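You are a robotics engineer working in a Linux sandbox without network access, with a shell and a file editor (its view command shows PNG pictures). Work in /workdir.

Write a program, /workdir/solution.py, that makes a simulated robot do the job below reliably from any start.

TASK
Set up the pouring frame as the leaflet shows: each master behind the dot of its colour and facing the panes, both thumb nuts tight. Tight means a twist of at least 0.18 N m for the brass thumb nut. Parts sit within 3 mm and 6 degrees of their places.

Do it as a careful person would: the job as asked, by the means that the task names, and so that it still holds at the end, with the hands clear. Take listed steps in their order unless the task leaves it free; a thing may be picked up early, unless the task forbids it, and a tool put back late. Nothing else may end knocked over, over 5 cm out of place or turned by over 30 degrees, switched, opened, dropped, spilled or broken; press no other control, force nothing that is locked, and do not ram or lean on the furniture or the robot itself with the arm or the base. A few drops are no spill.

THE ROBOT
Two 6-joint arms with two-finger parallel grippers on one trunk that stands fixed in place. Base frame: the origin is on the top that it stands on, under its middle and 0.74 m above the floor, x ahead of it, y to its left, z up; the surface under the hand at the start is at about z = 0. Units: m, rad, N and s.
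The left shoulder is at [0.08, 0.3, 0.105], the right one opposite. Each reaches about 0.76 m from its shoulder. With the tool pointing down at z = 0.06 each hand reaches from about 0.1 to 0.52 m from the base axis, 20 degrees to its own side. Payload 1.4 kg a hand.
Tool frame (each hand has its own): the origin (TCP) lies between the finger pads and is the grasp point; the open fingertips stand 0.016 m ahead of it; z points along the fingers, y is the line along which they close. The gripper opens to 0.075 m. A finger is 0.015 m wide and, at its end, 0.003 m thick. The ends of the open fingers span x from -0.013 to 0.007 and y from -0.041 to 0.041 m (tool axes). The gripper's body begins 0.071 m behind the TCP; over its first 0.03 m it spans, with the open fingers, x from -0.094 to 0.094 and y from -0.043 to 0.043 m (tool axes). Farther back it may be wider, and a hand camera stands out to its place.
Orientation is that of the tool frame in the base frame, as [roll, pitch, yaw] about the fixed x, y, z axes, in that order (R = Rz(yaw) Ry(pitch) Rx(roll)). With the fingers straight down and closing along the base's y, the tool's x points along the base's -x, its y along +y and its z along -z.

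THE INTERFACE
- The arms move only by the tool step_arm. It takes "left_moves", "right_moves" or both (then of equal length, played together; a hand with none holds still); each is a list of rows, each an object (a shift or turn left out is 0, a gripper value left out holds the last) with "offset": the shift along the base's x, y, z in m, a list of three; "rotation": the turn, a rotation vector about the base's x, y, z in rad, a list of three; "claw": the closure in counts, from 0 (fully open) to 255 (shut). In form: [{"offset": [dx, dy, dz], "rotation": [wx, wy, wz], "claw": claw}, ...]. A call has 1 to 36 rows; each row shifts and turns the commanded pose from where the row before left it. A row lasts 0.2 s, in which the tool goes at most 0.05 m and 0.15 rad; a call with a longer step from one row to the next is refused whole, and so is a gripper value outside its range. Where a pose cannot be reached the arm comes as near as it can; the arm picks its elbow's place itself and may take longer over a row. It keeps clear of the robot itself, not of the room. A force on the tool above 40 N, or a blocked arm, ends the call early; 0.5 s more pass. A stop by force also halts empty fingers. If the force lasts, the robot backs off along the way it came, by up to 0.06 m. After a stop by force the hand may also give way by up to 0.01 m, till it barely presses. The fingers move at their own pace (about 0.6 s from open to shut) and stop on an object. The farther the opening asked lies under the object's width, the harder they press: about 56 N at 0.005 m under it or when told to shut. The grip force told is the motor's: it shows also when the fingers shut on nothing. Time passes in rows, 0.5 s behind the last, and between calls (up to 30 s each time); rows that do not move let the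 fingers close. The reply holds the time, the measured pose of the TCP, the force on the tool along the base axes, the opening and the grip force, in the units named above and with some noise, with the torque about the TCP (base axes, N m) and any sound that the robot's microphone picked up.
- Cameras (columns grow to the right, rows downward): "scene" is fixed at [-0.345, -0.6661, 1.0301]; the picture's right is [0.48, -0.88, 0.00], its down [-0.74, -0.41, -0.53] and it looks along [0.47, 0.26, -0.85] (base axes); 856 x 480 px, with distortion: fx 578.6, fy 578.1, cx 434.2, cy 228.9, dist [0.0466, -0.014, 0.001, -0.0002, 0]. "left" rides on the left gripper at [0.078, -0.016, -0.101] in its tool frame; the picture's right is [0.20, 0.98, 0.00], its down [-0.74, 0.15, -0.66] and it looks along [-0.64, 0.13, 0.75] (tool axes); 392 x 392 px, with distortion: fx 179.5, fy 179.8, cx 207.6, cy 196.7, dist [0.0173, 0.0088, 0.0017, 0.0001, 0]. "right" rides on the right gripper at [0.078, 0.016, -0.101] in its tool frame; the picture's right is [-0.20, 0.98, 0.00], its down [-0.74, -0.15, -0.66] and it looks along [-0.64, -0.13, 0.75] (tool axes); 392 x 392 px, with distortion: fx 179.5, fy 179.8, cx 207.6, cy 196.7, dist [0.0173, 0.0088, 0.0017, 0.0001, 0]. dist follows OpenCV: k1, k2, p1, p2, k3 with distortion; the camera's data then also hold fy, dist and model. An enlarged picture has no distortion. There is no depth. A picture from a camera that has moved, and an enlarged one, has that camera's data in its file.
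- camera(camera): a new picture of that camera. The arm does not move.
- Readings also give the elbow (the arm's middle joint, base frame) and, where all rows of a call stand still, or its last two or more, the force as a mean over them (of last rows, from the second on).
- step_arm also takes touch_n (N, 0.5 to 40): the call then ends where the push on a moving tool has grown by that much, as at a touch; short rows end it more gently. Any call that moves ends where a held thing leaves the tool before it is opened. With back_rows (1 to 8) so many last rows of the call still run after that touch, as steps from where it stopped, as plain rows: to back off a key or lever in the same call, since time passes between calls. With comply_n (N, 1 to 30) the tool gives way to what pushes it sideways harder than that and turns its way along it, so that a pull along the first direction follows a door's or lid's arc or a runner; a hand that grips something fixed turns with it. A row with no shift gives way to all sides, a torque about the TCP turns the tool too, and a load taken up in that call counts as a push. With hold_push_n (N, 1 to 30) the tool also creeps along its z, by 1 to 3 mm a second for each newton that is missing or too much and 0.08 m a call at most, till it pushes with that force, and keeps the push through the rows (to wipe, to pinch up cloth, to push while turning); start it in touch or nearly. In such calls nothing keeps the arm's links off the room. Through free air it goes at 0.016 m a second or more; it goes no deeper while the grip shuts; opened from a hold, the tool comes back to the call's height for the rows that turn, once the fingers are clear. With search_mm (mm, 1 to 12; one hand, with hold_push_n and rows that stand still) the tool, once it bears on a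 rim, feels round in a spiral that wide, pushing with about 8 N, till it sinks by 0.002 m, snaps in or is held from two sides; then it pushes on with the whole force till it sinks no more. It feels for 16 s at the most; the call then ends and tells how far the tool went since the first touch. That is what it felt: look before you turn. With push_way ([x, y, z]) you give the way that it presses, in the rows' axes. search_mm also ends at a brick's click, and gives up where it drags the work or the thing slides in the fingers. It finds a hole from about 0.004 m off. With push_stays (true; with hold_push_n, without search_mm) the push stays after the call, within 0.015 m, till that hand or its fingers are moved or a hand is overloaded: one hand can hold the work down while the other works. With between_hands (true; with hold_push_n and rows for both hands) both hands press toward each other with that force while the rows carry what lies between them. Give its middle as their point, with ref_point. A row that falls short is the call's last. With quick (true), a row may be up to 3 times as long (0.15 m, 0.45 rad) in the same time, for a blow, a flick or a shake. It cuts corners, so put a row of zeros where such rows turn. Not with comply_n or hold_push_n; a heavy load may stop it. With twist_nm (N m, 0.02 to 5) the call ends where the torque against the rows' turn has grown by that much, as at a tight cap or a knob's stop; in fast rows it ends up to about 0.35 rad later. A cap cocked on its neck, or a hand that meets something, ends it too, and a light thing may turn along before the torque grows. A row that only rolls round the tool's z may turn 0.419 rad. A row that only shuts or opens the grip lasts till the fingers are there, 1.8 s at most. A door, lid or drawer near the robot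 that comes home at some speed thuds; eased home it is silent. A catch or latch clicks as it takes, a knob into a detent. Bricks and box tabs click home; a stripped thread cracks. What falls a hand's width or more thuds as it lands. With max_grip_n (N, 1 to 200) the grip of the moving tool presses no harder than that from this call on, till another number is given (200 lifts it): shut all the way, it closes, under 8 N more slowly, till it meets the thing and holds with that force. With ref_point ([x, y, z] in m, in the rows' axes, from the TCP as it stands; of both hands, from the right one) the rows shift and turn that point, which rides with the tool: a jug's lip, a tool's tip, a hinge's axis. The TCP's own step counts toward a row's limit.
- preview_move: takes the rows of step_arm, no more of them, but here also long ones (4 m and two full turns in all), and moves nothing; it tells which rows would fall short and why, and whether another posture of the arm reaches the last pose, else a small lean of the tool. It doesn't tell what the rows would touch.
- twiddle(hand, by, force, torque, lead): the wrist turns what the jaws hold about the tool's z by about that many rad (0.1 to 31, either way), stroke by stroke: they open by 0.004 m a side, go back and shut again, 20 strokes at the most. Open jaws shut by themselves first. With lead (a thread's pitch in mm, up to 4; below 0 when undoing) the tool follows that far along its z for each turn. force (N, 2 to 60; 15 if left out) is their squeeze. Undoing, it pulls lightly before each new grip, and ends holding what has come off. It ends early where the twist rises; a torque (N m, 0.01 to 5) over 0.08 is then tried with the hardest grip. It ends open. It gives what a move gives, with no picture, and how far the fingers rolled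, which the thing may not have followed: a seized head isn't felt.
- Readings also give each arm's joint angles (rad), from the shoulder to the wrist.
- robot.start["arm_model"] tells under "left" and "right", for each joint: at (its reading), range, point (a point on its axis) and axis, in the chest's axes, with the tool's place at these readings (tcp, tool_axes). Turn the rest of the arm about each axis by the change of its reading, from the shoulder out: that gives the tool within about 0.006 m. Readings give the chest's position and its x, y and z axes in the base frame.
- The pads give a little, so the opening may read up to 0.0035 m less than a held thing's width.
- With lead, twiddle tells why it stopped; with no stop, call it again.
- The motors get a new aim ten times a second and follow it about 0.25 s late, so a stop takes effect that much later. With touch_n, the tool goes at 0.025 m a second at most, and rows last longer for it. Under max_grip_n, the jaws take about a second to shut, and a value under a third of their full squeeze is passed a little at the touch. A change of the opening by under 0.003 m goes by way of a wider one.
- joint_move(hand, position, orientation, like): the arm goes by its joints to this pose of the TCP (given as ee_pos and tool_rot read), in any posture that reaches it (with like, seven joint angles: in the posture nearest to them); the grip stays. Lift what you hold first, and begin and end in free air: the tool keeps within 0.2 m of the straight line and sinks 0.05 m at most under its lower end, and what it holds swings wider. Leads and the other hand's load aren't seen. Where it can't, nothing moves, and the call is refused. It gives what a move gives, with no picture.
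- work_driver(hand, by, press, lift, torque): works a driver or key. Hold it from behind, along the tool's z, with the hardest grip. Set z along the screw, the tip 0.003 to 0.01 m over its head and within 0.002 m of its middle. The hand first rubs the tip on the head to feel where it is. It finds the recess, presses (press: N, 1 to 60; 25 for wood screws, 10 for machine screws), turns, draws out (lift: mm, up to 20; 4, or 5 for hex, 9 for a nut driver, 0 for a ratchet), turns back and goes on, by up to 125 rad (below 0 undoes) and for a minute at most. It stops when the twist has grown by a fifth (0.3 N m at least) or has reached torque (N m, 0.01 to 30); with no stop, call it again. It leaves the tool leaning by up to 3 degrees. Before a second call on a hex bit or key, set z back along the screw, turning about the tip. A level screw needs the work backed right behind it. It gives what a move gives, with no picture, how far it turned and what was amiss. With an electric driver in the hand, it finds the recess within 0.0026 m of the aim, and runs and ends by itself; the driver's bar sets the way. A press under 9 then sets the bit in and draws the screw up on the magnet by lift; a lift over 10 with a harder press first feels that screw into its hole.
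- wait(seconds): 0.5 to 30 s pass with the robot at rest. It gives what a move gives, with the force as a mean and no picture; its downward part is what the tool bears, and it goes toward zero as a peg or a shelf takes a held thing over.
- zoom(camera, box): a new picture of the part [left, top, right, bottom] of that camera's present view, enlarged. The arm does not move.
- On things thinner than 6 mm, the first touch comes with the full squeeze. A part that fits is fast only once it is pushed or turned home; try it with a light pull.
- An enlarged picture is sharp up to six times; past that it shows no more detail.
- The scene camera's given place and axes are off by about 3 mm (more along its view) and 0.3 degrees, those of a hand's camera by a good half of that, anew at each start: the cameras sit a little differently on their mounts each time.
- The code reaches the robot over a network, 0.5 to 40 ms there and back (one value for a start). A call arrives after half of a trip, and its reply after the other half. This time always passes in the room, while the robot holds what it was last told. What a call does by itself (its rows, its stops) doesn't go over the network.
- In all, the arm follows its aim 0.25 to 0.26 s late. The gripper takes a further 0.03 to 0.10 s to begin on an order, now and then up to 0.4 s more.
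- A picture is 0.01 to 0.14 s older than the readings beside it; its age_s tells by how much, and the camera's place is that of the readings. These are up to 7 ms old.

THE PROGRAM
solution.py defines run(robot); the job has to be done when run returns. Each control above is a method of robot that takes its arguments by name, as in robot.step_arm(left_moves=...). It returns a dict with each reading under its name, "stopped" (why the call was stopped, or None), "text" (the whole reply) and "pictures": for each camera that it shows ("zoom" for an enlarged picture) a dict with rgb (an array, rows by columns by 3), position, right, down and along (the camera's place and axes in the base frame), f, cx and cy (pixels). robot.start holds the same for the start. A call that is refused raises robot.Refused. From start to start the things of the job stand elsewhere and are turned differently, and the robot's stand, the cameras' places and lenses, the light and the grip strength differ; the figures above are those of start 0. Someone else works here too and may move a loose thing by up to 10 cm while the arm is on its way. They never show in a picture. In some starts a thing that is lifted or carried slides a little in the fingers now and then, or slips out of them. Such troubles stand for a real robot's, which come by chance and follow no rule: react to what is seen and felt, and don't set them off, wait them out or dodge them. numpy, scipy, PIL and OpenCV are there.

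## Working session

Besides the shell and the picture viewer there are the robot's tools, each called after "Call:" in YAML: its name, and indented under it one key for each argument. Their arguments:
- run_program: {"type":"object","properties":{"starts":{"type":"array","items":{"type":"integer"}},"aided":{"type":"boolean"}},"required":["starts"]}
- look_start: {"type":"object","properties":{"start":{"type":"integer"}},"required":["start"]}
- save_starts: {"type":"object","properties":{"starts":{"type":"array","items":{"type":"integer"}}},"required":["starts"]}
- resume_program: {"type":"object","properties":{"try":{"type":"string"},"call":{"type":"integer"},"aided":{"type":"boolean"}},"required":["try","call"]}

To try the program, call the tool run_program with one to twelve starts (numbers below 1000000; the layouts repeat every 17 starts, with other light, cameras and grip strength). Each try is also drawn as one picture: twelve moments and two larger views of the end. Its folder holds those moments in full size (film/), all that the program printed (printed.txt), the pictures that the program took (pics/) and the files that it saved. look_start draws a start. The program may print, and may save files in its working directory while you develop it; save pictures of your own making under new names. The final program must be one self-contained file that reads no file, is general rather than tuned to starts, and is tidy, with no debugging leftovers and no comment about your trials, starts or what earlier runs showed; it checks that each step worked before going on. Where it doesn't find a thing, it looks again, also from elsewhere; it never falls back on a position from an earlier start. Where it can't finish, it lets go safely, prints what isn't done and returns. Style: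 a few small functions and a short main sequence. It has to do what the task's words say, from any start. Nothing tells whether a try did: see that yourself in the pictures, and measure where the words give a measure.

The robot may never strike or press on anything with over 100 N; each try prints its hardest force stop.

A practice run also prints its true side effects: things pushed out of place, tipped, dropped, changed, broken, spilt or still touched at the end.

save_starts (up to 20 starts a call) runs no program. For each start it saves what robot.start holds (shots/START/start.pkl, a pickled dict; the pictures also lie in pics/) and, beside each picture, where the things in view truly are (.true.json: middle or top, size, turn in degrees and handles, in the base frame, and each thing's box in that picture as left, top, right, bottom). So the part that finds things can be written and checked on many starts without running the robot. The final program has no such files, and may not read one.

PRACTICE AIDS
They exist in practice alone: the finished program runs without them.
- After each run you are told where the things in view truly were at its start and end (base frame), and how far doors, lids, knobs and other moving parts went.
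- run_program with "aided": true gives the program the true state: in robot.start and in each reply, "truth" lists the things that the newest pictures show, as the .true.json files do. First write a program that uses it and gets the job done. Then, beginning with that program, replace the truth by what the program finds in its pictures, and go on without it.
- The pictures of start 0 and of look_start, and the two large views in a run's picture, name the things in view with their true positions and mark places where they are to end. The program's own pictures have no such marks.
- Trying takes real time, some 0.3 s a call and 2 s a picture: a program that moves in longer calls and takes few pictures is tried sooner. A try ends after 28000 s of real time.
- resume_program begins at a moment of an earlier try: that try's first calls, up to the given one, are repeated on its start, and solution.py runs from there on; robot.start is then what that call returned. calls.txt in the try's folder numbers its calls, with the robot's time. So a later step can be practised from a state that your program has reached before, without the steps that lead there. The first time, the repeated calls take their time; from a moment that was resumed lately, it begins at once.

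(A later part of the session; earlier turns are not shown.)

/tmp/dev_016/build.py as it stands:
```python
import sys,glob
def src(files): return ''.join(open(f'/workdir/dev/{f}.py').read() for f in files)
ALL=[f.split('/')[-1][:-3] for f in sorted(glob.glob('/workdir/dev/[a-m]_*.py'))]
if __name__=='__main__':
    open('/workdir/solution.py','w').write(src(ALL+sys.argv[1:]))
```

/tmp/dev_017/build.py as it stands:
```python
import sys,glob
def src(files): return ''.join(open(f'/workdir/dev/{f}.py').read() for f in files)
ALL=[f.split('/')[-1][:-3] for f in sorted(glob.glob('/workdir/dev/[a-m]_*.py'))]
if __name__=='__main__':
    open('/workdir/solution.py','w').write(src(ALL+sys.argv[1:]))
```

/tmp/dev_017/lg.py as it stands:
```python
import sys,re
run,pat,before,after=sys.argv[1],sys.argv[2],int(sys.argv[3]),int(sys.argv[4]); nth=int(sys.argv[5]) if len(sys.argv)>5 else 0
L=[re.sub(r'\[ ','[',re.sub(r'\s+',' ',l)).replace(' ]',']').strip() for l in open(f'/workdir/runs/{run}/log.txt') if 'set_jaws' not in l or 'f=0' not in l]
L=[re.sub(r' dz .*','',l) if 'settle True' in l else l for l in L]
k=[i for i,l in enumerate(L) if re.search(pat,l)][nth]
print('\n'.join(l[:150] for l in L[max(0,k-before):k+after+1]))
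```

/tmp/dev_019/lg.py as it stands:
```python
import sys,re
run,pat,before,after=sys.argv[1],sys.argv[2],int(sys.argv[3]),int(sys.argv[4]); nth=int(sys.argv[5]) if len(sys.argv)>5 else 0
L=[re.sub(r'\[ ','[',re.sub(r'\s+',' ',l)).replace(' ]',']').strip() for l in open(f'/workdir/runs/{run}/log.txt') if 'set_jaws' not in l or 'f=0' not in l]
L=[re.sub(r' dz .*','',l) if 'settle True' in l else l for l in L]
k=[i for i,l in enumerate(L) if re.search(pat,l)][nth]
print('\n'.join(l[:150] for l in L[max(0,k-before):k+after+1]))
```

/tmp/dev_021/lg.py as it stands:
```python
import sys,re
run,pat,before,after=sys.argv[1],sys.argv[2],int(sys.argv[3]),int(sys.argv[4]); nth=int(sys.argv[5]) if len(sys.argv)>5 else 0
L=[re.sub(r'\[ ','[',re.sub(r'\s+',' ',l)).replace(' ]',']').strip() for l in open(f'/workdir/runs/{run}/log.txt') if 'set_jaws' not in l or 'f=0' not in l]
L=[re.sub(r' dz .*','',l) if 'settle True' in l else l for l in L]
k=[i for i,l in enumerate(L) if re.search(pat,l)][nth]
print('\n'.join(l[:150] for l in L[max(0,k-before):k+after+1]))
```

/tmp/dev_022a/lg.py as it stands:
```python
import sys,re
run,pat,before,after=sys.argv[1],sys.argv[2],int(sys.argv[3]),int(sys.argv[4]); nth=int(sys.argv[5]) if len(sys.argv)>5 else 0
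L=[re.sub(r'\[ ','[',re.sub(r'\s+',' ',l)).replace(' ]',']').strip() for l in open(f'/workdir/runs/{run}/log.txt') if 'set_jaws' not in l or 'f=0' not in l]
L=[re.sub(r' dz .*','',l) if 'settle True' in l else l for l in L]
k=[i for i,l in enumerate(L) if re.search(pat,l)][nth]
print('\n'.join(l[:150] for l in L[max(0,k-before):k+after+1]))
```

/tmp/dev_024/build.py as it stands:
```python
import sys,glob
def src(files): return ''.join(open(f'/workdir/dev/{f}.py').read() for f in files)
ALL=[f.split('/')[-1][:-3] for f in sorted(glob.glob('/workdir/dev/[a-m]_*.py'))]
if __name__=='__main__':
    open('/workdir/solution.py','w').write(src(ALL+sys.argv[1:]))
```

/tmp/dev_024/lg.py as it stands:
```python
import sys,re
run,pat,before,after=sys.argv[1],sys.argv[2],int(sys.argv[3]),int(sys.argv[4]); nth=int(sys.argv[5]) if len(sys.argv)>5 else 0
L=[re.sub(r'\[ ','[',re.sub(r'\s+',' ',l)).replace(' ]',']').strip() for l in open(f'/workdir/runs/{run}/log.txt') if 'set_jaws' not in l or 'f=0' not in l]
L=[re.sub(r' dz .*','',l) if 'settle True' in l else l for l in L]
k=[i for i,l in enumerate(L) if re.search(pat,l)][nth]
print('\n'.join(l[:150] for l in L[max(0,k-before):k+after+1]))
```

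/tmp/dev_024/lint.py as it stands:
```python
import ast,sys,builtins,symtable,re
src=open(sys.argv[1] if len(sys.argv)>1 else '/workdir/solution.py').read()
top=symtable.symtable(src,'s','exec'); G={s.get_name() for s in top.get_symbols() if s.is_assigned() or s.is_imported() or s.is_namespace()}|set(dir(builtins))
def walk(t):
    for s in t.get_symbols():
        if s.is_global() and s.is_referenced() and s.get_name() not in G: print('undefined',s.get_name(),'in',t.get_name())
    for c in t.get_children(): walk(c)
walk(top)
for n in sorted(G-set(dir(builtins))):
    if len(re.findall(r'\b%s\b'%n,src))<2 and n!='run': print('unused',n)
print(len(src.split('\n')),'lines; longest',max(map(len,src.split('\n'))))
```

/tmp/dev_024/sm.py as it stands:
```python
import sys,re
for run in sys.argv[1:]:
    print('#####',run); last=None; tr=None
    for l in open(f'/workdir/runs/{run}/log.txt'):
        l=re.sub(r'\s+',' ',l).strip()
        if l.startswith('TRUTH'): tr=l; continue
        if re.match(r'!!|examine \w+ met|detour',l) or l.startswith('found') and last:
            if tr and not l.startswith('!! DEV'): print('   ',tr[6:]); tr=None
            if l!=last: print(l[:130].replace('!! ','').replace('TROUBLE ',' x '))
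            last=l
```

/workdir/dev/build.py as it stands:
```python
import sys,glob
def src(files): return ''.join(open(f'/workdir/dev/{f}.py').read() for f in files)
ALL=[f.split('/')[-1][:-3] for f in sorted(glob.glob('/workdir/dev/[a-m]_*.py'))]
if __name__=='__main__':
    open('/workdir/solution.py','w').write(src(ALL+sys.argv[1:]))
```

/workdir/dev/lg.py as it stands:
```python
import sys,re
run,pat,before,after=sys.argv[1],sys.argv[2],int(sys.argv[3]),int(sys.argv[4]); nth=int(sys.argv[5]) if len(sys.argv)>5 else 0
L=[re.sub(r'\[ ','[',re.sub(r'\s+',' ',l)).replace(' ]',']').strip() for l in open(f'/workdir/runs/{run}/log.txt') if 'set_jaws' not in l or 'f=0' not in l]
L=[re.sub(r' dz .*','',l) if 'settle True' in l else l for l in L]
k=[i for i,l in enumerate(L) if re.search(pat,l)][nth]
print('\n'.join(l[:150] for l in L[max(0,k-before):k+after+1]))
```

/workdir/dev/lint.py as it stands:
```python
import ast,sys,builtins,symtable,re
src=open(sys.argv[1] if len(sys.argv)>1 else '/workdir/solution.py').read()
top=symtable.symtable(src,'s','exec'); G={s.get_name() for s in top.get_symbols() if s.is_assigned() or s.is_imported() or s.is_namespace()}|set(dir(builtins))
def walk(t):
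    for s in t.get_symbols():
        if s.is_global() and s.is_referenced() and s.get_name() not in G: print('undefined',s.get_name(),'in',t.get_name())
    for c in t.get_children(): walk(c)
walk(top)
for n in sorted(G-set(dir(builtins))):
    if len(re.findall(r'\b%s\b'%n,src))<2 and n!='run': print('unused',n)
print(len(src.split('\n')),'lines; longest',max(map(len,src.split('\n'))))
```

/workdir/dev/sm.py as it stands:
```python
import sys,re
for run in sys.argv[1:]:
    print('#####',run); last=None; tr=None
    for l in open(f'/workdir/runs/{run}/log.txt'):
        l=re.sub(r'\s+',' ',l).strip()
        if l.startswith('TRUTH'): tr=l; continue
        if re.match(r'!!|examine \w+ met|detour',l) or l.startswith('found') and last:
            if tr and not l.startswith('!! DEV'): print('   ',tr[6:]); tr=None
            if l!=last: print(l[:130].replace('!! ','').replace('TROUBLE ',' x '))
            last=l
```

```bash
cd /workdir; (python3 dev/fake.py 0 1 2 3 4 5 6 7 8 024_start16 019_start48 > /tmp/f0 2>&1 & python3 dev/fake.py 9 10 11 12 13 14 15 16 017_start50 019_start34 022_start65 > /tmp/f1 2>&1; wait); cat /tmp/f0 /tmp/f1 | sed 's/ [a-z][a-z]:[LR][0-9]*!\?//g' | cut -c1-200; timeout 250 python3 -u dev/fuzz.py 0.1 1 2 3 4 2>&1 | tail -8 | cut -c1-200
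```

```text
0 R0x13 20s
1 [back 43] [back 42] RELAY0 R7x12 L0x13 26s
Traceback (most recent call last):
  File "/workdir/dev/fake.py", line 73, in <module>
    else: robot,room=world(int(s))
                     ~~~~~^^^^^^^^
  File "/workdir/dev/fake.py", line 58, in world
    B=room.named(b)[0]; B.put(flat(*np.mean([p.pose[:2,3] for p in ps],0),yaw_of(ps[0].pose))@shift(x))
                                             ^^^^^^
  File "<string>", line 711, in pose
ValueError: matmul: Input operand 1 does not have enough dimensions (has 0, gufunc core with signature (n?,k),(k,m?)->(n?,m?) requires 1)
9 L7x12 R7x13 29s
10 XXX(no hand can bring the nut to its place) 21s
11 L0x13 L7x13 10s
12 L15x9 L7x13 11s
Traceback (most recent call last):
  File "/workdir/dev/fake.py", line 73, in <module>
    else: robot,room=world(int(s))
                     ~~~~~^^^^^^^^
  File "/workdir/dev/fake.py", line 58, in world
    B=room.named(b)[0]; B.put(flat(*np.mean([p.pose[:2,3] for p in ps],0),yaw_of(ps[0].pose))@shift(x))
                                             ^^^^^^
  File "<string>", line 711, in pose
ValueError: matmul: Input operand 1 does not have enough dimensions (has 0, gufunc core with signature (n?,k),(k,m?)->(n?,m?) requires 1)
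Trying again, as the frame is not where it was seen.
The pouring frame is set up.
{'is_in_a_haunt': 3, 'is_seen_from_above': 5, 'find': 4, 'set_down': 3, 'watch_load': 6, 'tighten': 4, 'height_error': 2} 8s
--- seed 4
Trying again, as the nut is not where it was seen.
Trying again, as a nut is not found.
Stopped, as a nut is not found. Not done: 1 x nut, tightening the nuts.
{'is_in_a_haunt': 5, 'is_seen_from_above': 5, 'find': 6, 'set_down': 4, 'watch_load': 6, 'tighten': 4, 'height_error': 2, 'examine': 33} 45s
```

```bash
cd /workdir; python3 - <<'EOF' > /tmp/L
import glob
d={}
for p in sorted(glob.glob('runs/0[12]*/state_survey.pkl')):
    r=p.split('/')[1]
    if int(r[:3])>=17: d[int(r.split('start')[1])%17]=r
print(*[d[k] for k in sorted(d)])
EOF
cat /tmp/L; set -- $(cat /tmp/L); (python3 dev/fake.py ${@:1:9} 019_start48 > /tmp/f0 2>&1 & python3 dev/fake.py ${@:10} 017_start50 019_start34 022_start65 > /tmp/f1 2>&1; wait); cat /tmp/f0 /tmp/f1 | sed 's/ [a-z][a-z]:[LR][0-9]*!\?//g' | cut -c1-200
```

```text
024_start0 023_start1 021_start2 024_start3 024_start4 024_start5 023_start6 023_start7 024_start8 024_start9 023_start10 024_start11 024_start12 019_start47 024_start14 024_start15 024_start16
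024_start0 R0x13 18s
023_start1 [back 37] [back 34] [o1 -4 @99/101] [o1 2 @0/57] RELAY0 L7x13 R7x13 31s
021_start2 L0x13 L7x12 24s
024_start3 [back 54] [back 53] RELAY0 L7x13 R15x9 25s
024_start4 L7x13 21s
024_start5 R7x13 L0x13 22s
023_start6 RELAY0 L0x13 L7x13 29s
023_start7 [back 63] [back 62] RELAY0 L7x12 R7x13 25s
024_start8 L0x13 L7x13 23s
019_start48 L0x13 L7x12 21s
024_start9 R7x13 L7x12 21s
023_start10 [back 35] [back 34] RELAY0 L0x13 L7x13 26s
024_start11 L0x13 L7x13 23s
024_start12 [o1 -5 @99/101] [o1 -2 @0/55] L7x13 L15x9 25s
019_start47 R0x13 R7x13 18s
024_start14 L0x13 L7x12 21s
024_start15 R7x13 L7x12 25s
024_start16 L0x13 L7x13 21s
017_start50 L7x13 L0x13 21s
019_start34 R0x13 17s
022_start65 L0x13 L7x12 21s
```

```bash
cd /workdir; python3 dev/build.py && python3 dev/lint.py | tail -5; python3 dev/build.py z_util y_aid; rm -rf runs/024_*/m*.jpg; df -h /workdir | tail -1
```

```text
1890 lines; longest 144
/dev/vda        252G  5.4G   76G   7% /
```

Call:
run_program:
  starts: [72,73,74,75,76,77,78,79,80,81,82,84]
  aided: true

```text
start 72: the program ran to its end; ended at 1762 s after 1156 calls; force stops 0; side effects: none; picture: runs/026_start72/film.png
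truly, at the start (base frame, m): pouring frame middle [0.346, 0.177, 0.056], turned -95.0 degrees; silver signet master middle [0.315, -0.101, 0.026], turned -85.0 degrees; brass sprue former middle [0.13, -0.09, 0.011], turned -171.0 degrees; gold band master middle [0.308, -0.014, 0.025], turned -85.0 degrees; brass sprue former middle [0.24, 0.11, 0.011], turned -81.0 degrees; copper stone master middle [0.319, -0.145, 0.029], turned -85.0 degrees; brass sprue former middle [0.165, 0.092, 0.011], turned -11.0 degrees; teal heart master middle [0.312, -0.057, 0.025], turned -85.0 degrees; aluminium divider middle [0.341, 0.39, 0.044], turned -11.0 degrees; aluminium divider middle [0.395, 0.38, 0.044], turned -11.0 degrees; aluminium divider middle [0.449, 0.369, 0.044], turned -11.0 degrees; clear pane middle [0.388, -0.1, 0.04], turned -94.0 degrees; clear pane middle [0.43, -0.104, 0.04], turned -94.0 degrees; blue top plate middle [0.468, 0.189, 0.005], turned -89.0 degrees; brass thumb nut middle [0.131, -0.157, 0.008], turned -117.0 degrees; divider board middle [0.395, 0.38, 0.008], turned -101.0 degrees
truly, at the end (base frame, m): pouring frame middle [0.346, 0.178, 0.056], turned -95.0 degrees; aluminium divider middle [0.351, 0.227, 0.046], turned -95.0 degrees; aluminium divider middle [0.341, 0.128, 0.046], turned -95.0 degrees; aluminium divider middle [0.346, 0.178, 0.046], turned -95.0 degrees; clear pane middle [0.36, 0.177, 0.051], turned -95.0 degrees; clear pane middle [0.332, 0.179, 0.051], turned -95.0 degrees; blue top plate middle [0.346, 0.177, 0.091], turned -96.0 degrees; brass thumb nut middle [0.356, 0.286, 0.104], turned -24.0 degrees; brass thumb nut middle [0.336, 0.069, 0.104], turned -94.0 degrees; wax runner middle [0.279, 0.504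, 0.009], turned -70.0 degrees; wax runner middle [0.279, 0.605, 0.009], turned -90.0 degrees
The pouring frame is set up.

start 73: the program ran to its end; ended at 1616 s after 1042 calls; force stops 0; side effects: none; picture: runs/026_start73/film.png
truly, at the start (base frame, m): pouring frame middle [0.29, 0.046, 0.056], turned -88.0 degrees; brass sprue former middle [0.334, -0.313, 0.011], turned 119.0 degrees; silver signet master middle [0.3, -0.22, 0.026], turned -97.0 degrees; brass sprue former middle [0.174, 0.054, 0.011], turned -148.0 degrees; gold band master middle [0.311, -0.132, 0.025], turned -97.0 degrees; brass sprue former middle [0.489, -0.321, 0.011], turned 100.0 degrees; copper stone master middle [0.295, -0.263, 0.029], turned -97.0 degrees; brass sprue former middle [0.445, 0.014, 0.011], turned -34.0 degrees; teal heart master middle [0.306, -0.176, 0.025], turned -97.0 degrees; aluminium divider middle [0.25, 0.236, 0.044], turned -2.0 degrees; aluminium divider middle [0.305, 0.234, 0.044], turned -2.0 degrees; aluminium divider middle [0.36, 0.232, 0.044], turned -2.0 degrees; clear pane middle [0.454, -0.179, 0.04], turned -86.0 degrees; clear pane middle [0.496, -0.177, 0.04], turned -86.0 degrees; blue top plate middle [0.47, 0.238, 0.005], turned 84.0 degrees; brass thumb nut middle [0.155, -0.213, 0.008], turned 144.0 degrees
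truly, at the end (base frame, m): pouring frame middle [0.29, 0.046, 0.056], turned -88.0 degrees; brass sprue former middle [0.291, 0.021, 0.02], turned -43.0 degrees; silver signet master middle [0.287, 0.122, 0.043], turned -88.0 degrees; brass sprue former middle [0.289, 0.071, 0.02], turned -147.0 degrees; brass sprue former middle [0.293, -0.029, 0.02], turned -64.0 degrees; brass sprue former middle [0.287, 0.121, 0.02], turned 162.0 degrees; aluminium divider middle [0.29, 0.046, 0.046], turned 92.0 degrees; aluminium divider middle [0.292, -0.004, 0.046], turned 92.0 degrees; clear pane middle [0.276, 0.045, 0.051], turned -88.0 degrees; clear pane middle [0.305, 0.047, 0.051], turned -88.0 degrees; blue top plate middle [0.29, 0.047, 0.091], turned 92.0 degrees; brass thumb nut middle [0.294, -0.063, 0.104], turned 89.0 degrees; brass thumb nut middle [0.286, 0.155, 0.104], turned 56.0 degrees; brass strainer middle [0.19, -0.545, 0.024], turned -90.0 degrees; valve spring middle [0.19, -0.593, 0.026], turned -90.0 degrees; valve plunger middle [0.238, -0.545, 0.035], turned -90.0 degrees
The pouring frame is set up.

start 74: the program ran to its end; ended at 1647 s after 1101 calls; force stops 0; side effects: none; picture: runs/026_start74/film.png
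truly, at the start (base frame, m): pouring frame middle [0.312, 0.089, 0.056], turned -87.0 degrees; brass sprue former middle [0.14, -0.232, 0.011], turned -148.0 degrees; silver signet master middle [0.333, -0.224, 0.026], turned -88.0 degrees; brass sprue former middle [0.395, 0.052, 0.011], turned 115.0 degrees; gold band master middle [0.329, -0.136, 0.025], turned -88.0 degrees; brass sprue former middle [0.207, -0.063, 0.011], turned -109.0 degrees; copper stone master middle [0.335, -0.268, 0.029], turned -88.0 degrees; brass sprue former middle [0.12, -0.137, 0.011], turned -31.0 degrees; teal heart master middle [0.331, -0.18, 0.025], turned -88.0 degrees; aluminium divider middle [0.279, 0.283, 0.044], turned 5.0 degrees; aluminium divider middle [0.334, 0.288, 0.044], turned 5.0 degrees; aluminium divider middle [0.388, 0.293, 0.044], turned 5.0 degrees; clear pane middle [0.428, -0.221, 0.04], turned -85.0 degrees; clear pane middle [0.469, -0.218, 0.04], turned -85.0 degrees; blue top plate middle [0.447, 0.07, 0.005], turned -90.0 degrees; brass thumb nut middle [0.269, -0.33, 0.008], turned -117.0 degrees
truly, at the end (base frame, m): pouring frame middle [0.312, 0.089, 0.056], turned -87.0 degrees; silver signet master middle [0.308, 0.164, 0.043], turned -87.0 degrees; gold band master middle [0.31, 0.113, 0.042], turned -86.0 degrees; copper stone master middle [0.313, 0.064, 0.046], turned -87.0 degrees; teal heart master middle [0.315, 0.014, 0.042], turned -85.0 degrees; aluminium divider middle [0.312, 0.089, 0.046], turned 93.0 degrees; aluminium divider middle [0.309, 0.139, 0.046], turned 93.0 degrees; clear pane middle [0.327, 0.089, 0.051], turned -87.0 degrees; clear pane middle [0.297, 0.087, 0.051], turned -87.0 degrees; blue top plate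 middle [0.312, 0.09, 0.091], turned -87.0 degrees; brass thumb nut middle [0.305, 0.198, 0.104], turned 154.0 degrees; brass thumb nut middle [0.318, -0.02, 0.104], turned -85.0 degrees; brass strainer middle [0.19, -0.545, 0.024], turned -90.0 degrees; valve spring middle [0.19, -0.593, 0.026], turned -90.0 degrees; valve plunger middle [0.238, -0.545, 0.035], turned -90.0 degrees; red seal bush middle [0.238, -0.593, 0.024], turned -90.0 degrees
The pouring frame is set up.

start 75: the program ran to its end; ended at 1760 s after 1099 calls; force stops 0; side effects: none; picture: runs/026_start75/film.png
truly, at the start (base frame, m): pouring frame middle [0.322, 0.076, 0.056], turned -90.0 degrees; brass sprue former middle [0.494, 0.001, 0.011], turned -124.0 degrees; silver signet master middle [0.219, -0.197, 0.026], turned -97.0 degrees; brass sprue former middle [0.254, 0.11, 0.011], turned 16.0 degrees; gold band master middle [0.229, -0.11, 0.025], turned -97.0 degrees; brass sprue former middle [0.32, -0.383, 0.011], turned 94.0 degrees; copper stone master middle [0.213, -0.241, 0.029], turned -97.0 degrees; brass sprue former middle [0.54, -0.267, 0.011], turned 72.0 degrees; teal heart master middle [0.224, -0.154, 0.025], turned -97.0 degrees; aluminium divider middle [0.25, 0.308, 0.044], turned -6.0 degrees; aluminium divider middle [0.304, 0.303, 0.044], turned -6.0 degrees; aluminium divider middle [0.359, 0.297, 0.044], turned -6.0 degrees; clear pane middle [0.394, -0.189, 0.04], turned -98.0 degrees; clear pane middle [0.436, -0.196, 0.04], turned -98.0 degrees; blue top plate middle [0.427, 0.064, 0.005], turned -84.0 degrees; brass thumb nut middle [0.278, -0.323, 0.008], turned -16.0 degrees
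truly, at the end (base frame, m): pouring frame middle [0.322, 0.076, 0.056], turned -90.0 degrees; brass sprue former middle [0.322, 0.001, 0.02], turned -124.0 degrees; silver signet master middle [0.323, 0.152, 0.043], turned -90.0 degrees; brass sprue former middle [0.322, 0.051, 0.02], turned 2.0 degrees; brass sprue former middle [0.322, 0.101, 0.02], turned -21.0 degrees; aluminium divider middle [0.322, 0.076, 0.046], turned -90.0 degrees; aluminium divider middle [0.323, 0.126, 0.046], turned -90.0 degrees; aluminium divider middle [0.322, 0.026, 0.046], turned -90.0 degrees; clear pane middle [0.308, 0.076, 0.051], turned -90.0 degrees; clear pane middle [0.337, 0.076, 0.051], turned -90.0 degrees; blue top plate middle [0.322, 0.076, 0.091], turned -90.0 degrees; brass thumb nut middle [0.322, -0.033, 0.104], turned 73.0 degrees; brass thumb nut middle [0.323, 0.185, 0.104], turned 1.0 degrees; valve parts board middle [0.262, -0.569, 0.01], turned -90.0 degrees; copper nozzle tip middle [0.286, -0.545, 0.03], turned -90.0 degrees; white heater cartridge middle [0.286, -0.593, 0.026], turned -90.0 degrees
The pouring frame is set up.

start 76: the program ran to its end; ended at 1829 s after 1197 calls; force stops 0; side effects: none; picture: runs/026_start76/film.png
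truly, at the start (base frame, m): pouring frame middle [0.322, 0.177, 0.056], turned -92.0 degrees; brass sprue former middle [0.122, -0.054, 0.011], turned -81.0 degrees; silver signet master middle [0.331, -0.119, 0.026], turned -90.0 degrees; brass sprue former middle [0.398, 0.066, 0.011], turned 82.0 degrees; gold band master middle [0.331, -0.031, 0.025], turned -90.0 degrees; brass sprue former middle [0.242, 0.134, 0.011], turned 8.0 degrees; copper stone master middle [0.331, -0.163, 0.029], turned -90.0 degrees; brass sprue former middle [0.244, 0.038, 0.011], turned 54.0 degrees; teal heart master middle [0.331, -0.075, 0.025], turned -90.0 degrees; aluminium divider middle [0.26, 0.393, 0.044], turned 8.0 degrees; aluminium divider middle [0.314, 0.401, 0.044], turned 8.0 degrees; aluminium divider middle [0.369, 0.408, 0.044], turned 8.0 degrees; clear pane middle [0.398, -0.135, 0.04], turned -94.0 degrees; clear pane middle [0.44, -0.138, 0.04], turned -94.0 degrees; blue top plate middle [0.447, 0.17, 0.005], turned -90.0 degrees; brass thumb nut middle [0.282, -0.282, 0.008], turned -106.0 degrees
truly, at the end (base frame, m): pouring frame middle [0.322, 0.177, 0.056], turned -92.0 degrees; brass sprue former middle [0.323, 0.202, 0.02], turned -22.0 degrees; silver signet master middle [0.324, 0.253, 0.043], turned 89.0 degrees; brass sprue former middle [0.321, 0.152, 0.02], turned 19.0 degrees; gold band master middle [0.323, 0.202, 0.042], turned 88.0 degrees; brass sprue former middle [0.319, 0.102, 0.02], turned -144.0 degrees; copper stone master middle [0.321, 0.151, 0.046], turned -92.0 degrees; brass sprue former middle [0.324, 0.252, 0.02], turned 110.0 degrees; teal heart master middle [0.32, 0.101, 0.042], turned -92.0 degrees; aluminium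 divider middle [0.322, 0.177, 0.046], turned -92.0 degrees; aluminium divider middle [0.32, 0.127, 0.046], turned -92.0 degrees; aluminium divider middle [0.324, 0.227, 0.046], turned -92.0 degrees; clear pane middle [0.336, 0.177, 0.051], turned -92.0 degrees; clear pane middle [0.308, 0.177, 0.051], turned -92.0 degrees; blue top plate middle [0.322, 0.177, 0.091], turned -92.0 degrees; brass thumb nut middle [0.318, 0.068, 0.104], turned -121.0 degrees
Trying again, as a former may be out of its hole.
Trying again, as the plate slipped out of the fingers.
The pouring frame is set up.

start 77: the program ran to its end; ended at 1589 s after 1051 calls; force stops 0; side effects: none; picture: runs/026_start77/film.png
truly, at the start (base frame, m): pouring frame middle [0.354, -0.017, 0.056], turned -87.0 degrees; brass sprue former middle [0.271, -0.129, 0.011], turned -107.0 degrees; silver signet master middle [0.247, -0.337, 0.026], turned -77.0 degrees; brass sprue former middle [0.454, -0.124, 0.011], turned 8.0 degrees; gold band master middle [0.228, -0.251, 0.025], turned -77.0 degrees; brass sprue former middle [0.383, -0.523, 0.011], turned -169.0 degrees; copper stone master middle [0.256, -0.38, 0.029], turned -77.0 degrees; brass sprue former middle [0.211, -0.07, 0.011], turned -159.0 degrees; teal heart master middle [0.237, -0.294, 0.025], turned -77.0 degrees; aluminium divider middle [0.149, 0.131, 0.044], turned -32.0 degrees; aluminium divider middle [0.195, 0.102, 0.044], turned -32.0 degrees; aluminium divider middle [0.242, 0.073, 0.044], turned -32.0 degrees; clear pane middle [0.391, -0.322, 0.04], turned -80.0 degrees; clear pane middle [0.432, -0.315, 0.04], turned -80.0 degrees; blue top plate middle [0.47, 0.038, 0.005], turned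 -95.0 degrees; brass thumb nut middle [0.196, -0.462, 0.008], turned -117.0 degrees
truly, at the end (base frame, m): pouring frame middle [0.354, -0.017, 0.056], turned -87.0 degrees; silver signet master middle [0.35, 0.059, 0.043], turned 93.0 degrees; aluminium divider middle [0.351, 0.033, 0.046], turned 93.0 degrees; aluminium divider middle [0.356, -0.067, 0.046], turned -88.0 degrees; aluminium divider middle [0.354, -0.017, 0.046], turned -88.0 degrees; clear pane middle [0.339, -0.017, 0.051], turned 93.0 degrees; clear pane middle [0.368, -0.017, 0.051], turned 93.0 degrees; blue top plate middle [0.353, -0.016, 0.091], turned -87.0 degrees; brass thumb nut middle [0.359, -0.126, 0.104], turned -12.0 degrees; brass thumb nut middle [0.348, 0.092, 0.104], turned 26.0 degrees; brass strainer middle [0.19, -0.645, 0.024], turned -90.0 degrees; valve spring middle [0.19, -0.693, 0.026], turned -90.0 degrees; valve plunger middle [0.238, -0.645, 0.035], turned -90.0 degrees; red seal bush middle [0.238, -0.693, 0.024], turned -90.0 degrees; valve parts board middle [0.262, -0.669, 0.01], turned -90.0 degrees; copper nozzle tip middle [0.286, -0.645, 0.03], turned -90.0 degrees
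The pouring frame is set up.

start 78: the program ran to its end; ended at 1860 s after 1269 calls; force stops 0; side effects: none; picture: runs/026_start78/film.png
truly, at the start (base frame, m): pouring frame middle [0.36, 0.189, 0.056], turned -90.0 degrees; brass sprue former middle [0.463, 0.089, 0.011], turned 168.0 degrees; silver signet master middle [0.191, -0.078, 0.026], turned -71.0 degrees; brass sprue former middle [0.508, -0.16, 0.011], turned -169.0 degrees; gold band master middle [0.163, 0.005, 0.025], turned -71.0 degrees; copper stone master middle [0.206, -0.12, 0.029], turned -71.0 degrees; brass sprue former middle [0.552, -0.251, 0.011], turned -162.0 degrees; teal heart master middle [0.177, -0.037, 0.025], turned -71.0 degrees; aluminium divider middle [0.203, 0.408, 0.044], turned -15.0 degrees; aluminium divider middle [0.256, 0.394, 0.044], turned -15.0 degrees; aluminium divider middle [0.309, 0.379, 0.044], turned -15.0 degrees; clear pane middle [0.382, -0.088, 0.04], turned -86.0 degrees; clear pane middle [0.424, -0.085, 0.04], turned -86.0 degrees; blue top plate middle [0.477, 0.271, 0.005], turned 82.0 degrees; brass thumb nut middle [0.138, -0.225, 0.008], turned -57.0 degrees; brass thumb nut middle [0.289, -0.277, 0.008], turned -75.0 degrees
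truly, at the end (base frame, m): pouring frame middle [0.36, 0.189, 0.056], turned -90.0 degrees; brass sprue former middle [0.36, 0.264, 0.02], turned -13.0 degrees; brass sprue former middle [0.359, 0.164, 0.02], turned 147.0 degrees; gold band master middle [0.36, 0.214, 0.042], turned -90.0 degrees; brass sprue former middle [0.36, 0.214, 0.02], turned -116.0 degrees; aluminium divider middle [0.36, 0.189, 0.046], turned -90.0 degrees; aluminium divider middle [0.36, 0.239, 0.046], turned -90.0 degrees; aluminium divider middle [0.359, 0.139, 0.046], turned -90.0 degrees; clear pane middle [0.345, 0.189, 0.051], turned -90.0 degrees; clear pane middle [0.374, 0.19, 0.051], turned -90.0 degrees; blue top plate middle [0.36, 0.189, 0.091], turned -90.0 degrees; brass thumb nut middle [0.36, 0.298, 0.104], turned 145.0 degrees; brass thumb nut middle [0.359, 0.08, 0.104], turned 14.0 degrees; wax runner middle [0.279, 0.504, 0.009], turned -70.0 degrees; divider board middle [0.256, 0.394, 0.008], turned -105.0 degrees; wax runner middle [0.279, 0.605, 0.009], turned -90.0 degrees
Trying again, as a former may be out of its hole.
The pouring frame is set up.

start 79: the program ran to its end; ended at 2381 s after 1520 calls; force stops 0; side effects: none; picture: runs/026_start79/film.png
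truly, at the start (base frame, m): pouring frame middle [0.346, 0.172, 0.056], turned -85.0 degrees; brass sprue former middle [0.492, -0.081, 0.011], turned -37.0 degrees; silver signet master middle [0.31, -0.09, 0.026], turned -86.0 degrees; brass sprue former middle [0.254, 0.218, 0.011], turned 93.0 degrees; gold band master middle [0.303, -0.002, 0.025], turned -86.0 degrees; brass sprue former middle [0.264, 0.137, 0.011], turned -39.0 degrees; copper stone master middle [0.314, -0.134, 0.029], turned -86.0 degrees; brass sprue former middle [0.189, -0.026, 0.011], turned -39.0 degrees; teal heart master middle [0.307, -0.046, 0.025], turned -86.0 degrees; aluminium divider middle [0.232, 0.382, 0.044], turned 7.0 degrees; aluminium divider middle [0.287, 0.388, 0.044], turned 7.0 degrees; aluminium divider middle [0.342, 0.395, 0.044], turned 7.0 degrees; clear pane middle [0.397, -0.107, 0.04], turned -92.0 degrees; clear pane middle [0.439, -0.109, 0.04], turned -92.0 degrees; blue top plate middle [0.455, 0.197, 0.005], turned -93.0 degrees; brass thumb nut middle [0.268, -0.215, 0.008], turned 146.0 degrees
truly, at the end (base frame, m): pouring frame middle [0.346, 0.172, 0.056], turned -85.0 degrees; silver signet master middle [0.339, 0.246, 0.043], turned -85.0 degrees; aluminium divider middle [0.341, 0.222, 0.046], turned 95.0 degrees; aluminium divider middle [0.346, 0.172, 0.046], turned -85.0 degrees; aluminium divider middle [0.35, 0.122, 0.046], turned -85.0 degrees; clear pane middle [0.331, 0.171, 0.051], turned -85.0 degrees; clear pane middle [0.36, 0.174, 0.051], turned -85.0 degrees; blue top plate middle [0.346, 0.171, 0.091], turned -85.0 degrees; brass thumb nut middle [0.335, 0.281, 0.104], turned -157.0 degrees; brass thumb nut middle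 [0.356, 0.064, 0.104], turned 53.0 degrees; wax runner middle [0.279, 0.504, 0.009], turned -70.0 degrees; wax runner middle [0.279, 0.605, 0.009], turned -90.0 degrees; divider board middle [0.287, 0.388, 0.008], turned -83.0 degrees
Trying again, as the former is not where it was seen.
Trying again, as the plate slipped out of the fingers.
The pouring frame is set up.

start 80: the program ran to its end; ended at 1903 s after 1206 calls; force stops 0; side effects: none; picture: runs/026_start80/film.png
truly, at the start (base frame, m): pouring frame middle [0.36, 0.134, 0.056], turned -89.0 degrees; brass sprue former middle [0.499, 0.138, 0.011], turned 51.0 degrees; silver signet master middle [0.316, -0.167, 0.026], turned -90.0 degrees; brass sprue former middle [0.262, 0.109, 0.011], turned 18.0 degrees; gold band master middle [0.316, -0.079, 0.025], turned -90.0 degrees; brass sprue former middle [0.284, 0.006, 0.011], turned 105.0 degrees; copper stone master middle [0.316, -0.211, 0.029], turned -90.0 degrees; brass sprue former middle [0.203, -0.073, 0.011], turned 42.0 degrees; teal heart master middle [0.316, -0.123, 0.025], turned -90.0 degrees; aluminium divider middle [0.165, 0.235, 0.044], turned -32.0 degrees; aluminium divider middle [0.212, 0.206, 0.044], turned -32.0 degrees; aluminium divider middle [0.258, 0.177, 0.044], turned -32.0 degrees; clear pane middle [0.402, -0.191, 0.04], turned -101.0 degrees; clear pane middle [0.443, -0.199, 0.04], turned -101.0 degrees; blue top plate middle [0.447, 0.12, 0.005], turned -90.0 degrees; brass thumb nut middle [0.139, -0.192, 0.008], turned -87.0 degrees
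truly, at the end (base frame, m): pouring frame middle [0.359, 0.134, 0.056], turned -89.0 degrees; brass sprue former middle [0.359, 0.209, 0.02], turned 82.0 degrees; silver signet master middle [0.359, 0.209, 0.043], turned -90.0 degrees; brass sprue former middle [0.36, 0.059, 0.02], turned -28.0 degrees; copper stone master middle [0.36, 0.109, 0.046], turned -89.0 degrees; teal heart master middle [0.36, 0.059, 0.042], turned -89.0 degrees; aluminium divider middle [0.359, 0.184, 0.046], turned -89.0 degrees; aluminium divider middle [0.36, 0.084, 0.046], turned -89.0 degrees; aluminium divider middle [0.359, 0.134, 0.046], turned -89.0 degrees; clear pane middle [0.345, 0.133, 0.051], turned -89.0 degrees; clear pane middle [0.374, 0.133, 0.051], turned -89.0 degrees; blue top plate middle [0.359, 0.134, 0.091], turned -89.0 degrees; brass thumb nut middle [0.358, 0.243, 0.104], turned -1.0 degrees; brass thumb nut middle [0.361, 0.025, 0.104], turned -86.0 degrees; wax runner middle [0.279, 0.555, 0.009], turned -90.0 degrees; wax runner middle [0.279, 0.454, 0.009], turned -70.0 degrees
Trying again, as the former is not where it was seen.
The pouring frame is set up.

start 81: the program ran to its end; ended at 1689 s after 1170 calls; force stops 0; side effects: none; picture: runs/026_start81/film.png
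truly, at the start (base frame, m): pouring frame middle [0.302, -0.229, 0.056], turned -100.0 degrees; brass sprue former middle [0.183, -0.348, 0.011], turned -62.0 degrees; silver signet master middle [0.215, -0.53, 0.026], turned -100.0 degrees; brass sprue former middle [0.265, -0.67, 0.011], turned -136.0 degrees; gold band master middle [0.23, -0.443, 0.025], turned -100.0 degrees; brass sprue former middle [0.192, -0.151, 0.011], turned -21.0 degrees; copper stone master middle [0.207, -0.573, 0.029], turned -100.0 degrees; brass sprue former middle [0.23, -0.723, 0.011], turned -153.0 degrees; teal heart master middle [0.222, -0.486, 0.025], turned -100.0 degrees; aluminium divider middle [0.272, -0.051, 0.044], turned 2.0 degrees; aluminium divider middle [0.327, -0.049, 0.044], turned 2.0 degrees; aluminium divider middle [0.382, -0.046, 0.044], turned 2.0 degrees; clear pane middle [0.409, -0.54, 0.04], turned -93.0 degrees; clear pane middle [0.451, -0.542, 0.04], turned -93.0 degrees; blue top plate middle [0.45, -0.232, 0.005], turned -87.0 degrees; brass thumb nut middle [0.184, -0.652, 0.008], turned -60.0 degrees
truly, at the end (base frame, m): pouring frame middle [0.302, -0.229, 0.056], turned -100.0 degrees; aluminium divider middle [0.293, -0.278, 0.046], turned -99.0 degrees; aluminium divider middle [0.31, -0.18, 0.046], turned -100.0 degrees; aluminium divider middle [0.302, -0.229, 0.046], turned -100.0 degrees; clear pane middle [0.316, -0.232, 0.051], turned 80.0 degrees; clear pane middle [0.288, -0.227, 0.051], turned 80.0 degrees; blue top plate middle [0.302, -0.228, 0.091], turned 80.0 degrees; brass thumb nut middle [0.284, -0.336, 0.104], turned -20.0 degrees; brass thumb nut middle [0.32, -0.121, 0.104], turned -42.0 degrees; master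 board middle [0.195, -0.503, 0.007], turned -100.0 degrees; green signet pattern middle [0.262, 0.495, 0.026], turned 0.0 degrees; green signet pattern middle [0.262, 0.575, 0.026], turned 0.0 degrees; green signet pattern middle [0.262, 0.455, 0.026], turned 0.0 degrees; pattern board middle [0.282, 0.535, 0.007], turned -90.0 degrees; brass strainer middle [0.19, -0.845, 0.024], turned -90.0 degrees; valve plunger middle [0.238, -0.845, 0.035], turned -90.0 degrees
The pouring frame is set up.

start 82: the program ran to its end; ended at 2016 s after 1321 calls; force stops 0; side effects: none; picture: runs/026_start82/film.png
truly, at the start (base frame, m): pouring frame middle [0.33, 0.171, 0.056], turned -92.0 degrees; brass sprue former middle [0.507, -0.139, 0.011], turned -141.0 degrees; silver signet master middle [0.3, -0.096, 0.026], turned -93.0 degrees; brass sprue former middle [0.061, -0.164, 0.011], turned -115.0 degrees; gold band master middle [0.305, -0.009, 0.025], turned -93.0 degrees; brass sprue former middle [0.497, 0.013, 0.011], turned -115.0 degrees; copper stone master middle [0.298, -0.14, 0.029], turned -93.0 degrees; brass sprue former middle [0.448, -0.297, 0.011], turned 174.0 degrees; teal heart master middle [0.303, -0.052, 0.025], turned -93.0 degrees; aluminium divider middle [0.197, 0.398, 0.044], turned -21.0 degrees; aluminium divider middle [0.249, 0.378, 0.044], turned -21.0 degrees; aluminium divider middle [0.3, 0.359, 0.044], turned -21.0 degrees; clear pane middle [0.385, -0.091, 0.04], turned -95.0 degrees; clear pane middle [0.427, -0.095, 0.04], turned -95.0 degrees; blue top plate middle [0.473, 0.205, 0.005], turned -91.0 degrees; knurled gland nut middle [0.338, -0.469, 0.042], turned -90.0 degrees
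truly, at the end (base frame, m): pouring frame middle [0.329, 0.171, 0.056], turned -92.0 degrees; brass sprue former middle [0.332, 0.246, 0.02], turned -127.0 degrees; silver signet master middle [0.331, 0.248, 0.043], turned -95.0 degrees; brass sprue former middle [0.328, 0.146, 0.02], turned 1.0 degrees; gold band master middle [0.331, 0.197, 0.042], turned -92.0 degrees; brass sprue former middle [0.326, 0.096, 0.02], turned -134.0 degrees; copper stone master middle [0.328, 0.148, 0.046], turned -93.0 degrees; brass sprue former middle [0.331, 0.196, 0.02], turned -145.0 degrees; teal heart master middle [0.326, 0.096, 0.042], turned -92.0 degrees; aluminium divider middle [0.327, 0.121, 0.046], turned -92.0 degrees; aluminium divider middle [0.331, 0.221, 0.046], turned -92.0 degrees; aluminium divider middle [0.329, 0.171, 0.046], turned -92.0 degrees; clear pane middle [0.315, 0.172, 0.051], turned -92.0 degrees; clear pane middle [0.344, 0.171, 0.051], turned -92.0 degrees; blue top plate middle [0.329, 0.171, 0.091], turned -92.0 degrees; brass thumb nut middle [0.325, 0.062, 0.104], turned 57.0 degrees
Trying again, as the nut is not where it was seen.
The pouring frame is set up.

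start 84: the program ran to its end; ended at 1672 s after 1126 calls; force stops 0; side effects: none; picture: runs/026_start84/film.png
truly, at the start (base frame, m): pouring frame middle [0.307, 0.158, 0.056], turned -97.0 degrees; brass sprue former middle [0.347, -0.208, 0.011], turned -111.0 degrees; silver signet master middle [0.187, -0.017, 0.026], turned -96.0 degrees; brass sprue former middle [0.218, 0.275, 0.011], turned 160.0 degrees; gold band master middle [0.196, 0.07, 0.025], turned -96.0 degrees; brass sprue former middle [0.294, -0.141, 0.011], turned -108.0 degrees; copper stone master middle [0.182, -0.061, 0.029], turned -96.0 degrees; teal heart master middle [0.192, 0.026, 0.025], turned -96.0 degrees; aluminium divider middle [0.204, 0.409, 0.044], turned -9.0 degrees; aluminium divider middle [0.258, 0.4, 0.044], turned -9.0 degrees; aluminium divider middle [0.313, 0.391, 0.044], turned -9.0 degrees; clear pane middle [0.433, -0.108, 0.04], turned -79.0 degrees; clear pane middle [0.475, -0.099, 0.04], turned -79.0 degrees; blue top plate middle [0.417, 0.154, 0.005], turned -94.0 degrees; brass thumb nut middle [0.344, -0.125, 0.008], turned -58.0 degrees; brass thumb nut middle [0.211, -0.179, 0.008], turned 171.0 degrees
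truly, at the end (base frame, m): pouring frame middle [0.307, 0.158, 0.056], turned -97.0 degrees; silver signet master middle [0.317, 0.233, 0.043], turned -97.0 degrees; brass sprue former middle [0.304, 0.133, 0.02], turned 20.0 degrees; aluminium divider middle [0.307, 0.158, 0.046], turned -97.0 degrees; aluminium divider middle [0.314, 0.208, 0.046], turned -97.0 degrees; aluminium divider middle [0.301, 0.109, 0.046], turned -97.0 degrees; clear pane middle [0.293, 0.161, 0.051], turned -97.0 degrees; clear pane middle [0.322, 0.157, 0.051], turned -97.0 degrees; blue top plate middle [0.307, 0.158, 0.091], turned 83.0 degrees; brass thumb nut middle [0.321, 0.266, 0.104], turned -41.0 degrees; brass thumb nut middle [0.294, 0.05, 0.104], turned -112.0 degrees; wax runner middle [0.279, 0.504, 0.009], turned -70.0 degrees; divider board middle [0.258, 0.4, 0.008], turned -99.0 degrees; wax runner middle [0.279, 0.605, 0.009], turned -90.0 degrees; green signet pattern middle [0.262, 0.855, 0.026], turned 0.0 degrees
The pouring frame is set up.
```

```bash
cd /workdir; cp -r dev /tmp/dev_026; python3 dev/sm.py 026 | cut -c1-170 | head -60; grep -h "confirm \(gold\|silver\|copper\|teal\)" runs/026_*/log.txt | grep -o "tilt [0-9]* span" | sort | uniq -c
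```

```text
##### 026
     38 tilt 0 span
      2 tilt 1 span
      1 tilt 2 span
      2 tilt 3 span
      2 tilt 4 span
      6 tilt 5 span
      2 tilt 6 spanTraceback (most recent call last):
  File "/workdir/dev/sm.py", line 4, in <module>
    for l in open(f'/workdir/runs/{run}/log.txt'):
             ~~~~^^^^^^^^^^^^^^^^^^^^^^^^^^^^^^^^
FileNotFoundError: [Errno 2] No such file or directory: '/workdir/runs/026/log.txt'
```

```bash
cd /workdir; python3 dev/sm.py $(cd runs; ls -d 026_*) | cut -c1-170 | head -60; grep "confirm \(gold\|silver\|copper\|teal\)" runs/026_*/log.txt | grep -v "tilt [012] span" | sed 's/runs.026_//; s/log.txt: *confirm//' | cut -c1-140
```

```text
##### 026_start72
##### 026_start73
##### 026_start74
detour cost 5 tilt 0 at [210. -40. 0.]
##### 026_start75
detour cost 5 tilt 0 at [210. -16. 0.]
##### 026_start76
 x a former may be out of its hole in put_in t 542.6
 x the plate slipped out of the fingers in pick t 1120.0
found plate 0.95 (array([430., 169., 5.]), 0)
##### 026_start77
##### 026_start78
 x a former may be out of its hole in put_in t 568.8
detour cost 24 tilt 0 at [234. 8. 0.]
##### 026_start79
    brass sprue former [0.189, 0.236, 0.008] 90 80.0
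 x the former is not where it was seen in pick t 395.8
    brass sprue former [0.19, 0.241, 0.008] 90 79.0
examine former met 1 former true-believed [-1.32 -0.19 0.56] tilt 90 span 19/15.9 at [-148. 83. 7.] mytilt 90
found former 1.00 (array([185., 242., 8.]), 90)
detour cost 27 tilt 90 at [152. 27. 8.]
    brass sprue former [0.165, 0.033, 0.008] 90 -65.0
 x the plate slipped out of the fingers in move t 1668.2
found plate 0.88 (array([444., 194., 5.]), 0)
##### 026_start80
    brass sprue former [0.195, 0.168, 0.008] 90 66.0
 x the former is not where it was seen in pick t 278.1
examine former met 1 former true-believed [0.06 0.74 0.05] tilt 90 span 22/15.9 at [-164. 36. 8.] mytilt 90
found former 1.00 (array([196., 170., 8.]), 90)
detour cost 33 tilt 90 at [242. -23. 8.]
##### 026_start81
##### 026_start82
 x the nut is not where it was seen in pick t 1387.2
found nut 0.87 (array([ 220., -199., 8.]), 0)
##### 026_start84
start72/ copper true-believed [0.46 0.48 0.51] tilt 5 span 49/47.3 at [ -1. -26.  45.] mytilt 4.7
start72/ teal true-believed [-0.72  0.47  0.61] tilt 4 span 41/39.2 at [ -1. -76.  41.] mytilt 3.6
start74/ teal true-believed [ 0.44 -0.8   0.63] tilt 6 span 41/39.1 at [ -1. -75.  41.] mytilt 3.7
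start76/ silver true-believed [ 0.77 -0.77  0.28] tilt 5 span 43/41.6 at [-1. 75. 43.] mytilt 5.0
start78/ copper true-believed [-0.11 -0.77  0.64] tilt 6 span 49/47.3 at [  0. -23.  45.] mytilt 4.7
start81/ gold true-believed [ 0.23  0.93 -0.18] tilt 3 span 40/40.4 at [-1. 24. 42.] mytilt 3.1
start81/ copper true-believed [0.01 0.27 0.59] tilt 5 span 49/47.3 at [ -2. -26.  45.] mytilt 4.8
start81/ copper true-believed [0.13 0.24 0.6 ] tilt 5 span 49/47.3 at [ -2. -26.  45.] mytilt 5.4
start82/ silver true-believed [-0.27  0.46  0.34] tilt 4 span 43/41.7 at [-1. 74. 43.] mytilt 5.0
start82/ silver true-believed [0.2  0.86 0.42] tilt 3 span 43/41.4 at [-1. 75. 43.] mytilt 2.2
start82/ copper true-believed [-0.35 -0.47  0.58] tilt 5 span 49/47.2 at [ -1. -24.  45.] mytilt 4.2
start84/ copper true-believed [0.47 0.24 0.55] tilt 5 span 49/47.2 at [  1. -24.  45.] mytilt 4.0
```

```bash
cd /workdir; ls runs/026_start74 | grep -v "^m[0-9]"; ls runs/026_start74/pics | grep -c true; python3 dev/lg.py 026_start74 'confirm teal' 22 0 | cut -c1-150; for r in 72 76 78 81 82 84; do echo "-- $r"; grep -E "^== (gold|silver|copper|teal)|confirm (gold|silver|copper|teal)" runs/026_start$r/log.txt | sed 's/true-believed \[[^]]*\]//; s/span.*mytilt/my/; s/ t [0-9.]*$//; s/\[[^]]*\] //' | paste - - | cut -c1-110; done
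```

```text
calls.txt
film
film.png
log.txt
matches.pkl
pics
printed.txt
solution.py
state_end.pkl
state_survey.pkl
0
#135 right MASTER_BOARD met 0.90 [0.3 0. -0.2 -0.9 1.9 -0.4] at [308. -192. 6.]
settle True t=554 miss [0.1 0.1 -0.2 0.4 -0.1 0.7]
#136 right MASTER_BOARD met 0.86 [-0.2 -0. 0.2 0.6 -1. 0.4] at [308. -193. 6.]
settle True t=557 miss [0.1 0.1 0.1 0.4 -0.3 -0.7]
settle True t=559 miss [0.2 -0.1 -0.1 -0.1 0.4 0.4]
set_jaws 0.0 -> 4.9 f=55
#137 right teal met 0.94 [0.6 -0.1 0. 0.1 0.9 0.6] at [331. -171. 76.]
locate_load teal true-believed [1.94 0.12 -0.23] tilt 1 span 39/38.9 at [2. -271. 66.]
put_in frame [0. -75. 22.]
#138 right FRAME met 0.95 [0. -0. -0. 0.4 0.1 0.6] at [301. 100. 18.]
#139 right teal met 0.93 [0.5 0.2 0.1 -0.2 0.8 0.6] at [310. 24. 115.]
locate_load teal true-believed [0.45 -0.67 0.95] tilt 1 span 39/38.9 at [1. -75. 105.]
settle True t=572 miss [-0.2 0. -0. 0. -0. -0.7]
#140 right FRAME met 0.96 [-0. -0. 0.1 0.2 0.1 0.5] at [301. 100. 18.]
#141 right teal met 0.00 [0. -0. 0. 0. -0. 0.] at [310. 24. 68.]
locate_load teal true-believed [0.17 -0. 1.22] tilt 1 span 39/38.8 at [-0. -75. 59.]
settle True t=576 miss [0. 0. 0.1 0. -0.3 -0.4]
push lag [0. 0.3 2.2] on frame [0.04 -74.53 27.13]
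push lag [0.38 0.45 3.97] on frame [0.49 -74.31 22.16]
push lag [0.38 0.45 4.1] on frame [0.49 -74.31 22.16]
#142 right FRAME met 0.94 [-0.1 -0. 0.1 -0.5 0.5 0.1] at [300. 100. 18.]
#143 right teal met 0.88 [0.6 -3.7 1. -0.2 -0. 0.] at [307. 24. 51.]
confirm teal true-believed [0.44 -0.8 0.63] tilt 6 span 41/39.1 at [-1. -75. 41.] mytilt 3.7
-- 72
== silver left lean 30 w 11 at [ 0.  0. 35.]	  confirm silver  tilt 0 my 0.8
== gold left lean 8 w 9 at [ 0.  0. 32.]	  confirm gold  tilt 0 my 1.9
== copper left lean 30 w 22 at [ 0.  0. 30.]	  confirm copper  tilt 5 my 4.7
== copper left lean 8 w 22 at [ 0.  0. 28.]	  confirm copper  tilt 0 my 0.8
== teal right lean 15 w 6 at [ 0.  0. 31.]	  confirm teal  tilt 4 my 3.6
-- 76
== silver left lean 30 w 11 at [ 0.  0. 35.]	  confirm silver  tilt 5 my 5.0
== silver left lean 0 w 11 at [ 0.  0. 32.]	== gold left lean 8 w 9 at [ 0.  0. 32.]
  confirm gold  tilt 0 my 0.6	== copper right lean 30 w 22 at [ 0.  0. 30.]
  confirm copper  tilt 0 my 0.8	== teal right lean 15 w 6 at [ 0.  0. 31.]
  confirm teal  tilt 0 my 1.3	
-- 78
== silver left lean 8 w 11 at [ 0.  0. 33.]	== silver left lean 30 w 11 at [ 0.  0. 35.]
  confirm silver  tilt 0 my 1.4	== gold left lean 8 w 9 at [ 0.  0. 32.]
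  confirm gold  tilt 0 my 0.1	== copper left lean 0 w 22 at [ 0.  0. 28.]
  confirm copper  tilt 6 my 4.7	== copper left lean 0 w 22 at [ 0.  0. 28.]
  confirm copper  tilt 2 my 1.9	== teal left lean 30 w 6 at [ 0.  0. 32.]
  confirm teal  tilt 0 my 0.3	
-- 81
== silver right lean 30 w 11 at [ 0.  0. 35.]	  confirm silver  tilt 0 my 1.3
== gold right lean 8 w 9 at [ 0.  0. 32.]	  confirm gold  tilt 3 my 3.1
== copper right lean 8 w 22 at [ 0.  0. 28.]	  confirm copper  tilt 5 my 4.8
== copper right lean 8 w 22 at [ 0.  0. 28.]	  confirm copper  tilt 5 my 5.4
== copper right lean 8 w 22 at [ 0.  0. 28.]	  confirm copper  tilt 0 my 1.1
== teal right lean 0 w 6 at [ 0.  0. 30.]	  confirm teal  tilt 0 my 0.6
-- 82
== silver left lean 8 w 11 at [ 0.  0. 33.]	  confirm silver  tilt 4 my 5.0
== silver left lean 0 w 11 at [ 0.  0. 32.]	  confirm silver  tilt 3 my 2.2
== gold left lean 8 w 9 at [ 0.  0. 32.]	  confirm gold  tilt 0 my 1.9
== copper left lean 30 w 22 at [ 0.  0. 30.]	  confirm copper  tilt 5 my 4.2
== teal right lean 15 w 6 at [ 0.  0. 31.]	  confirm teal  tilt 0 my 1.4
-- 84
== silver left lean 8 w 11 at [ 0.  0. 33.]	  confirm silver  tilt 0 my 1.9
== gold left lean 15 w 9 at [ 0.  0. 33.]	  confirm gold  tilt 0 my 1.3
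== copper left lean 0 w 22 at [ 0.  0. 28.]	  confirm copper  tilt 5 my 4.0
== teal left lean 30 w 6 at [ 0.  0. 32.]	  confirm teal  tilt 0 my 0.5
```

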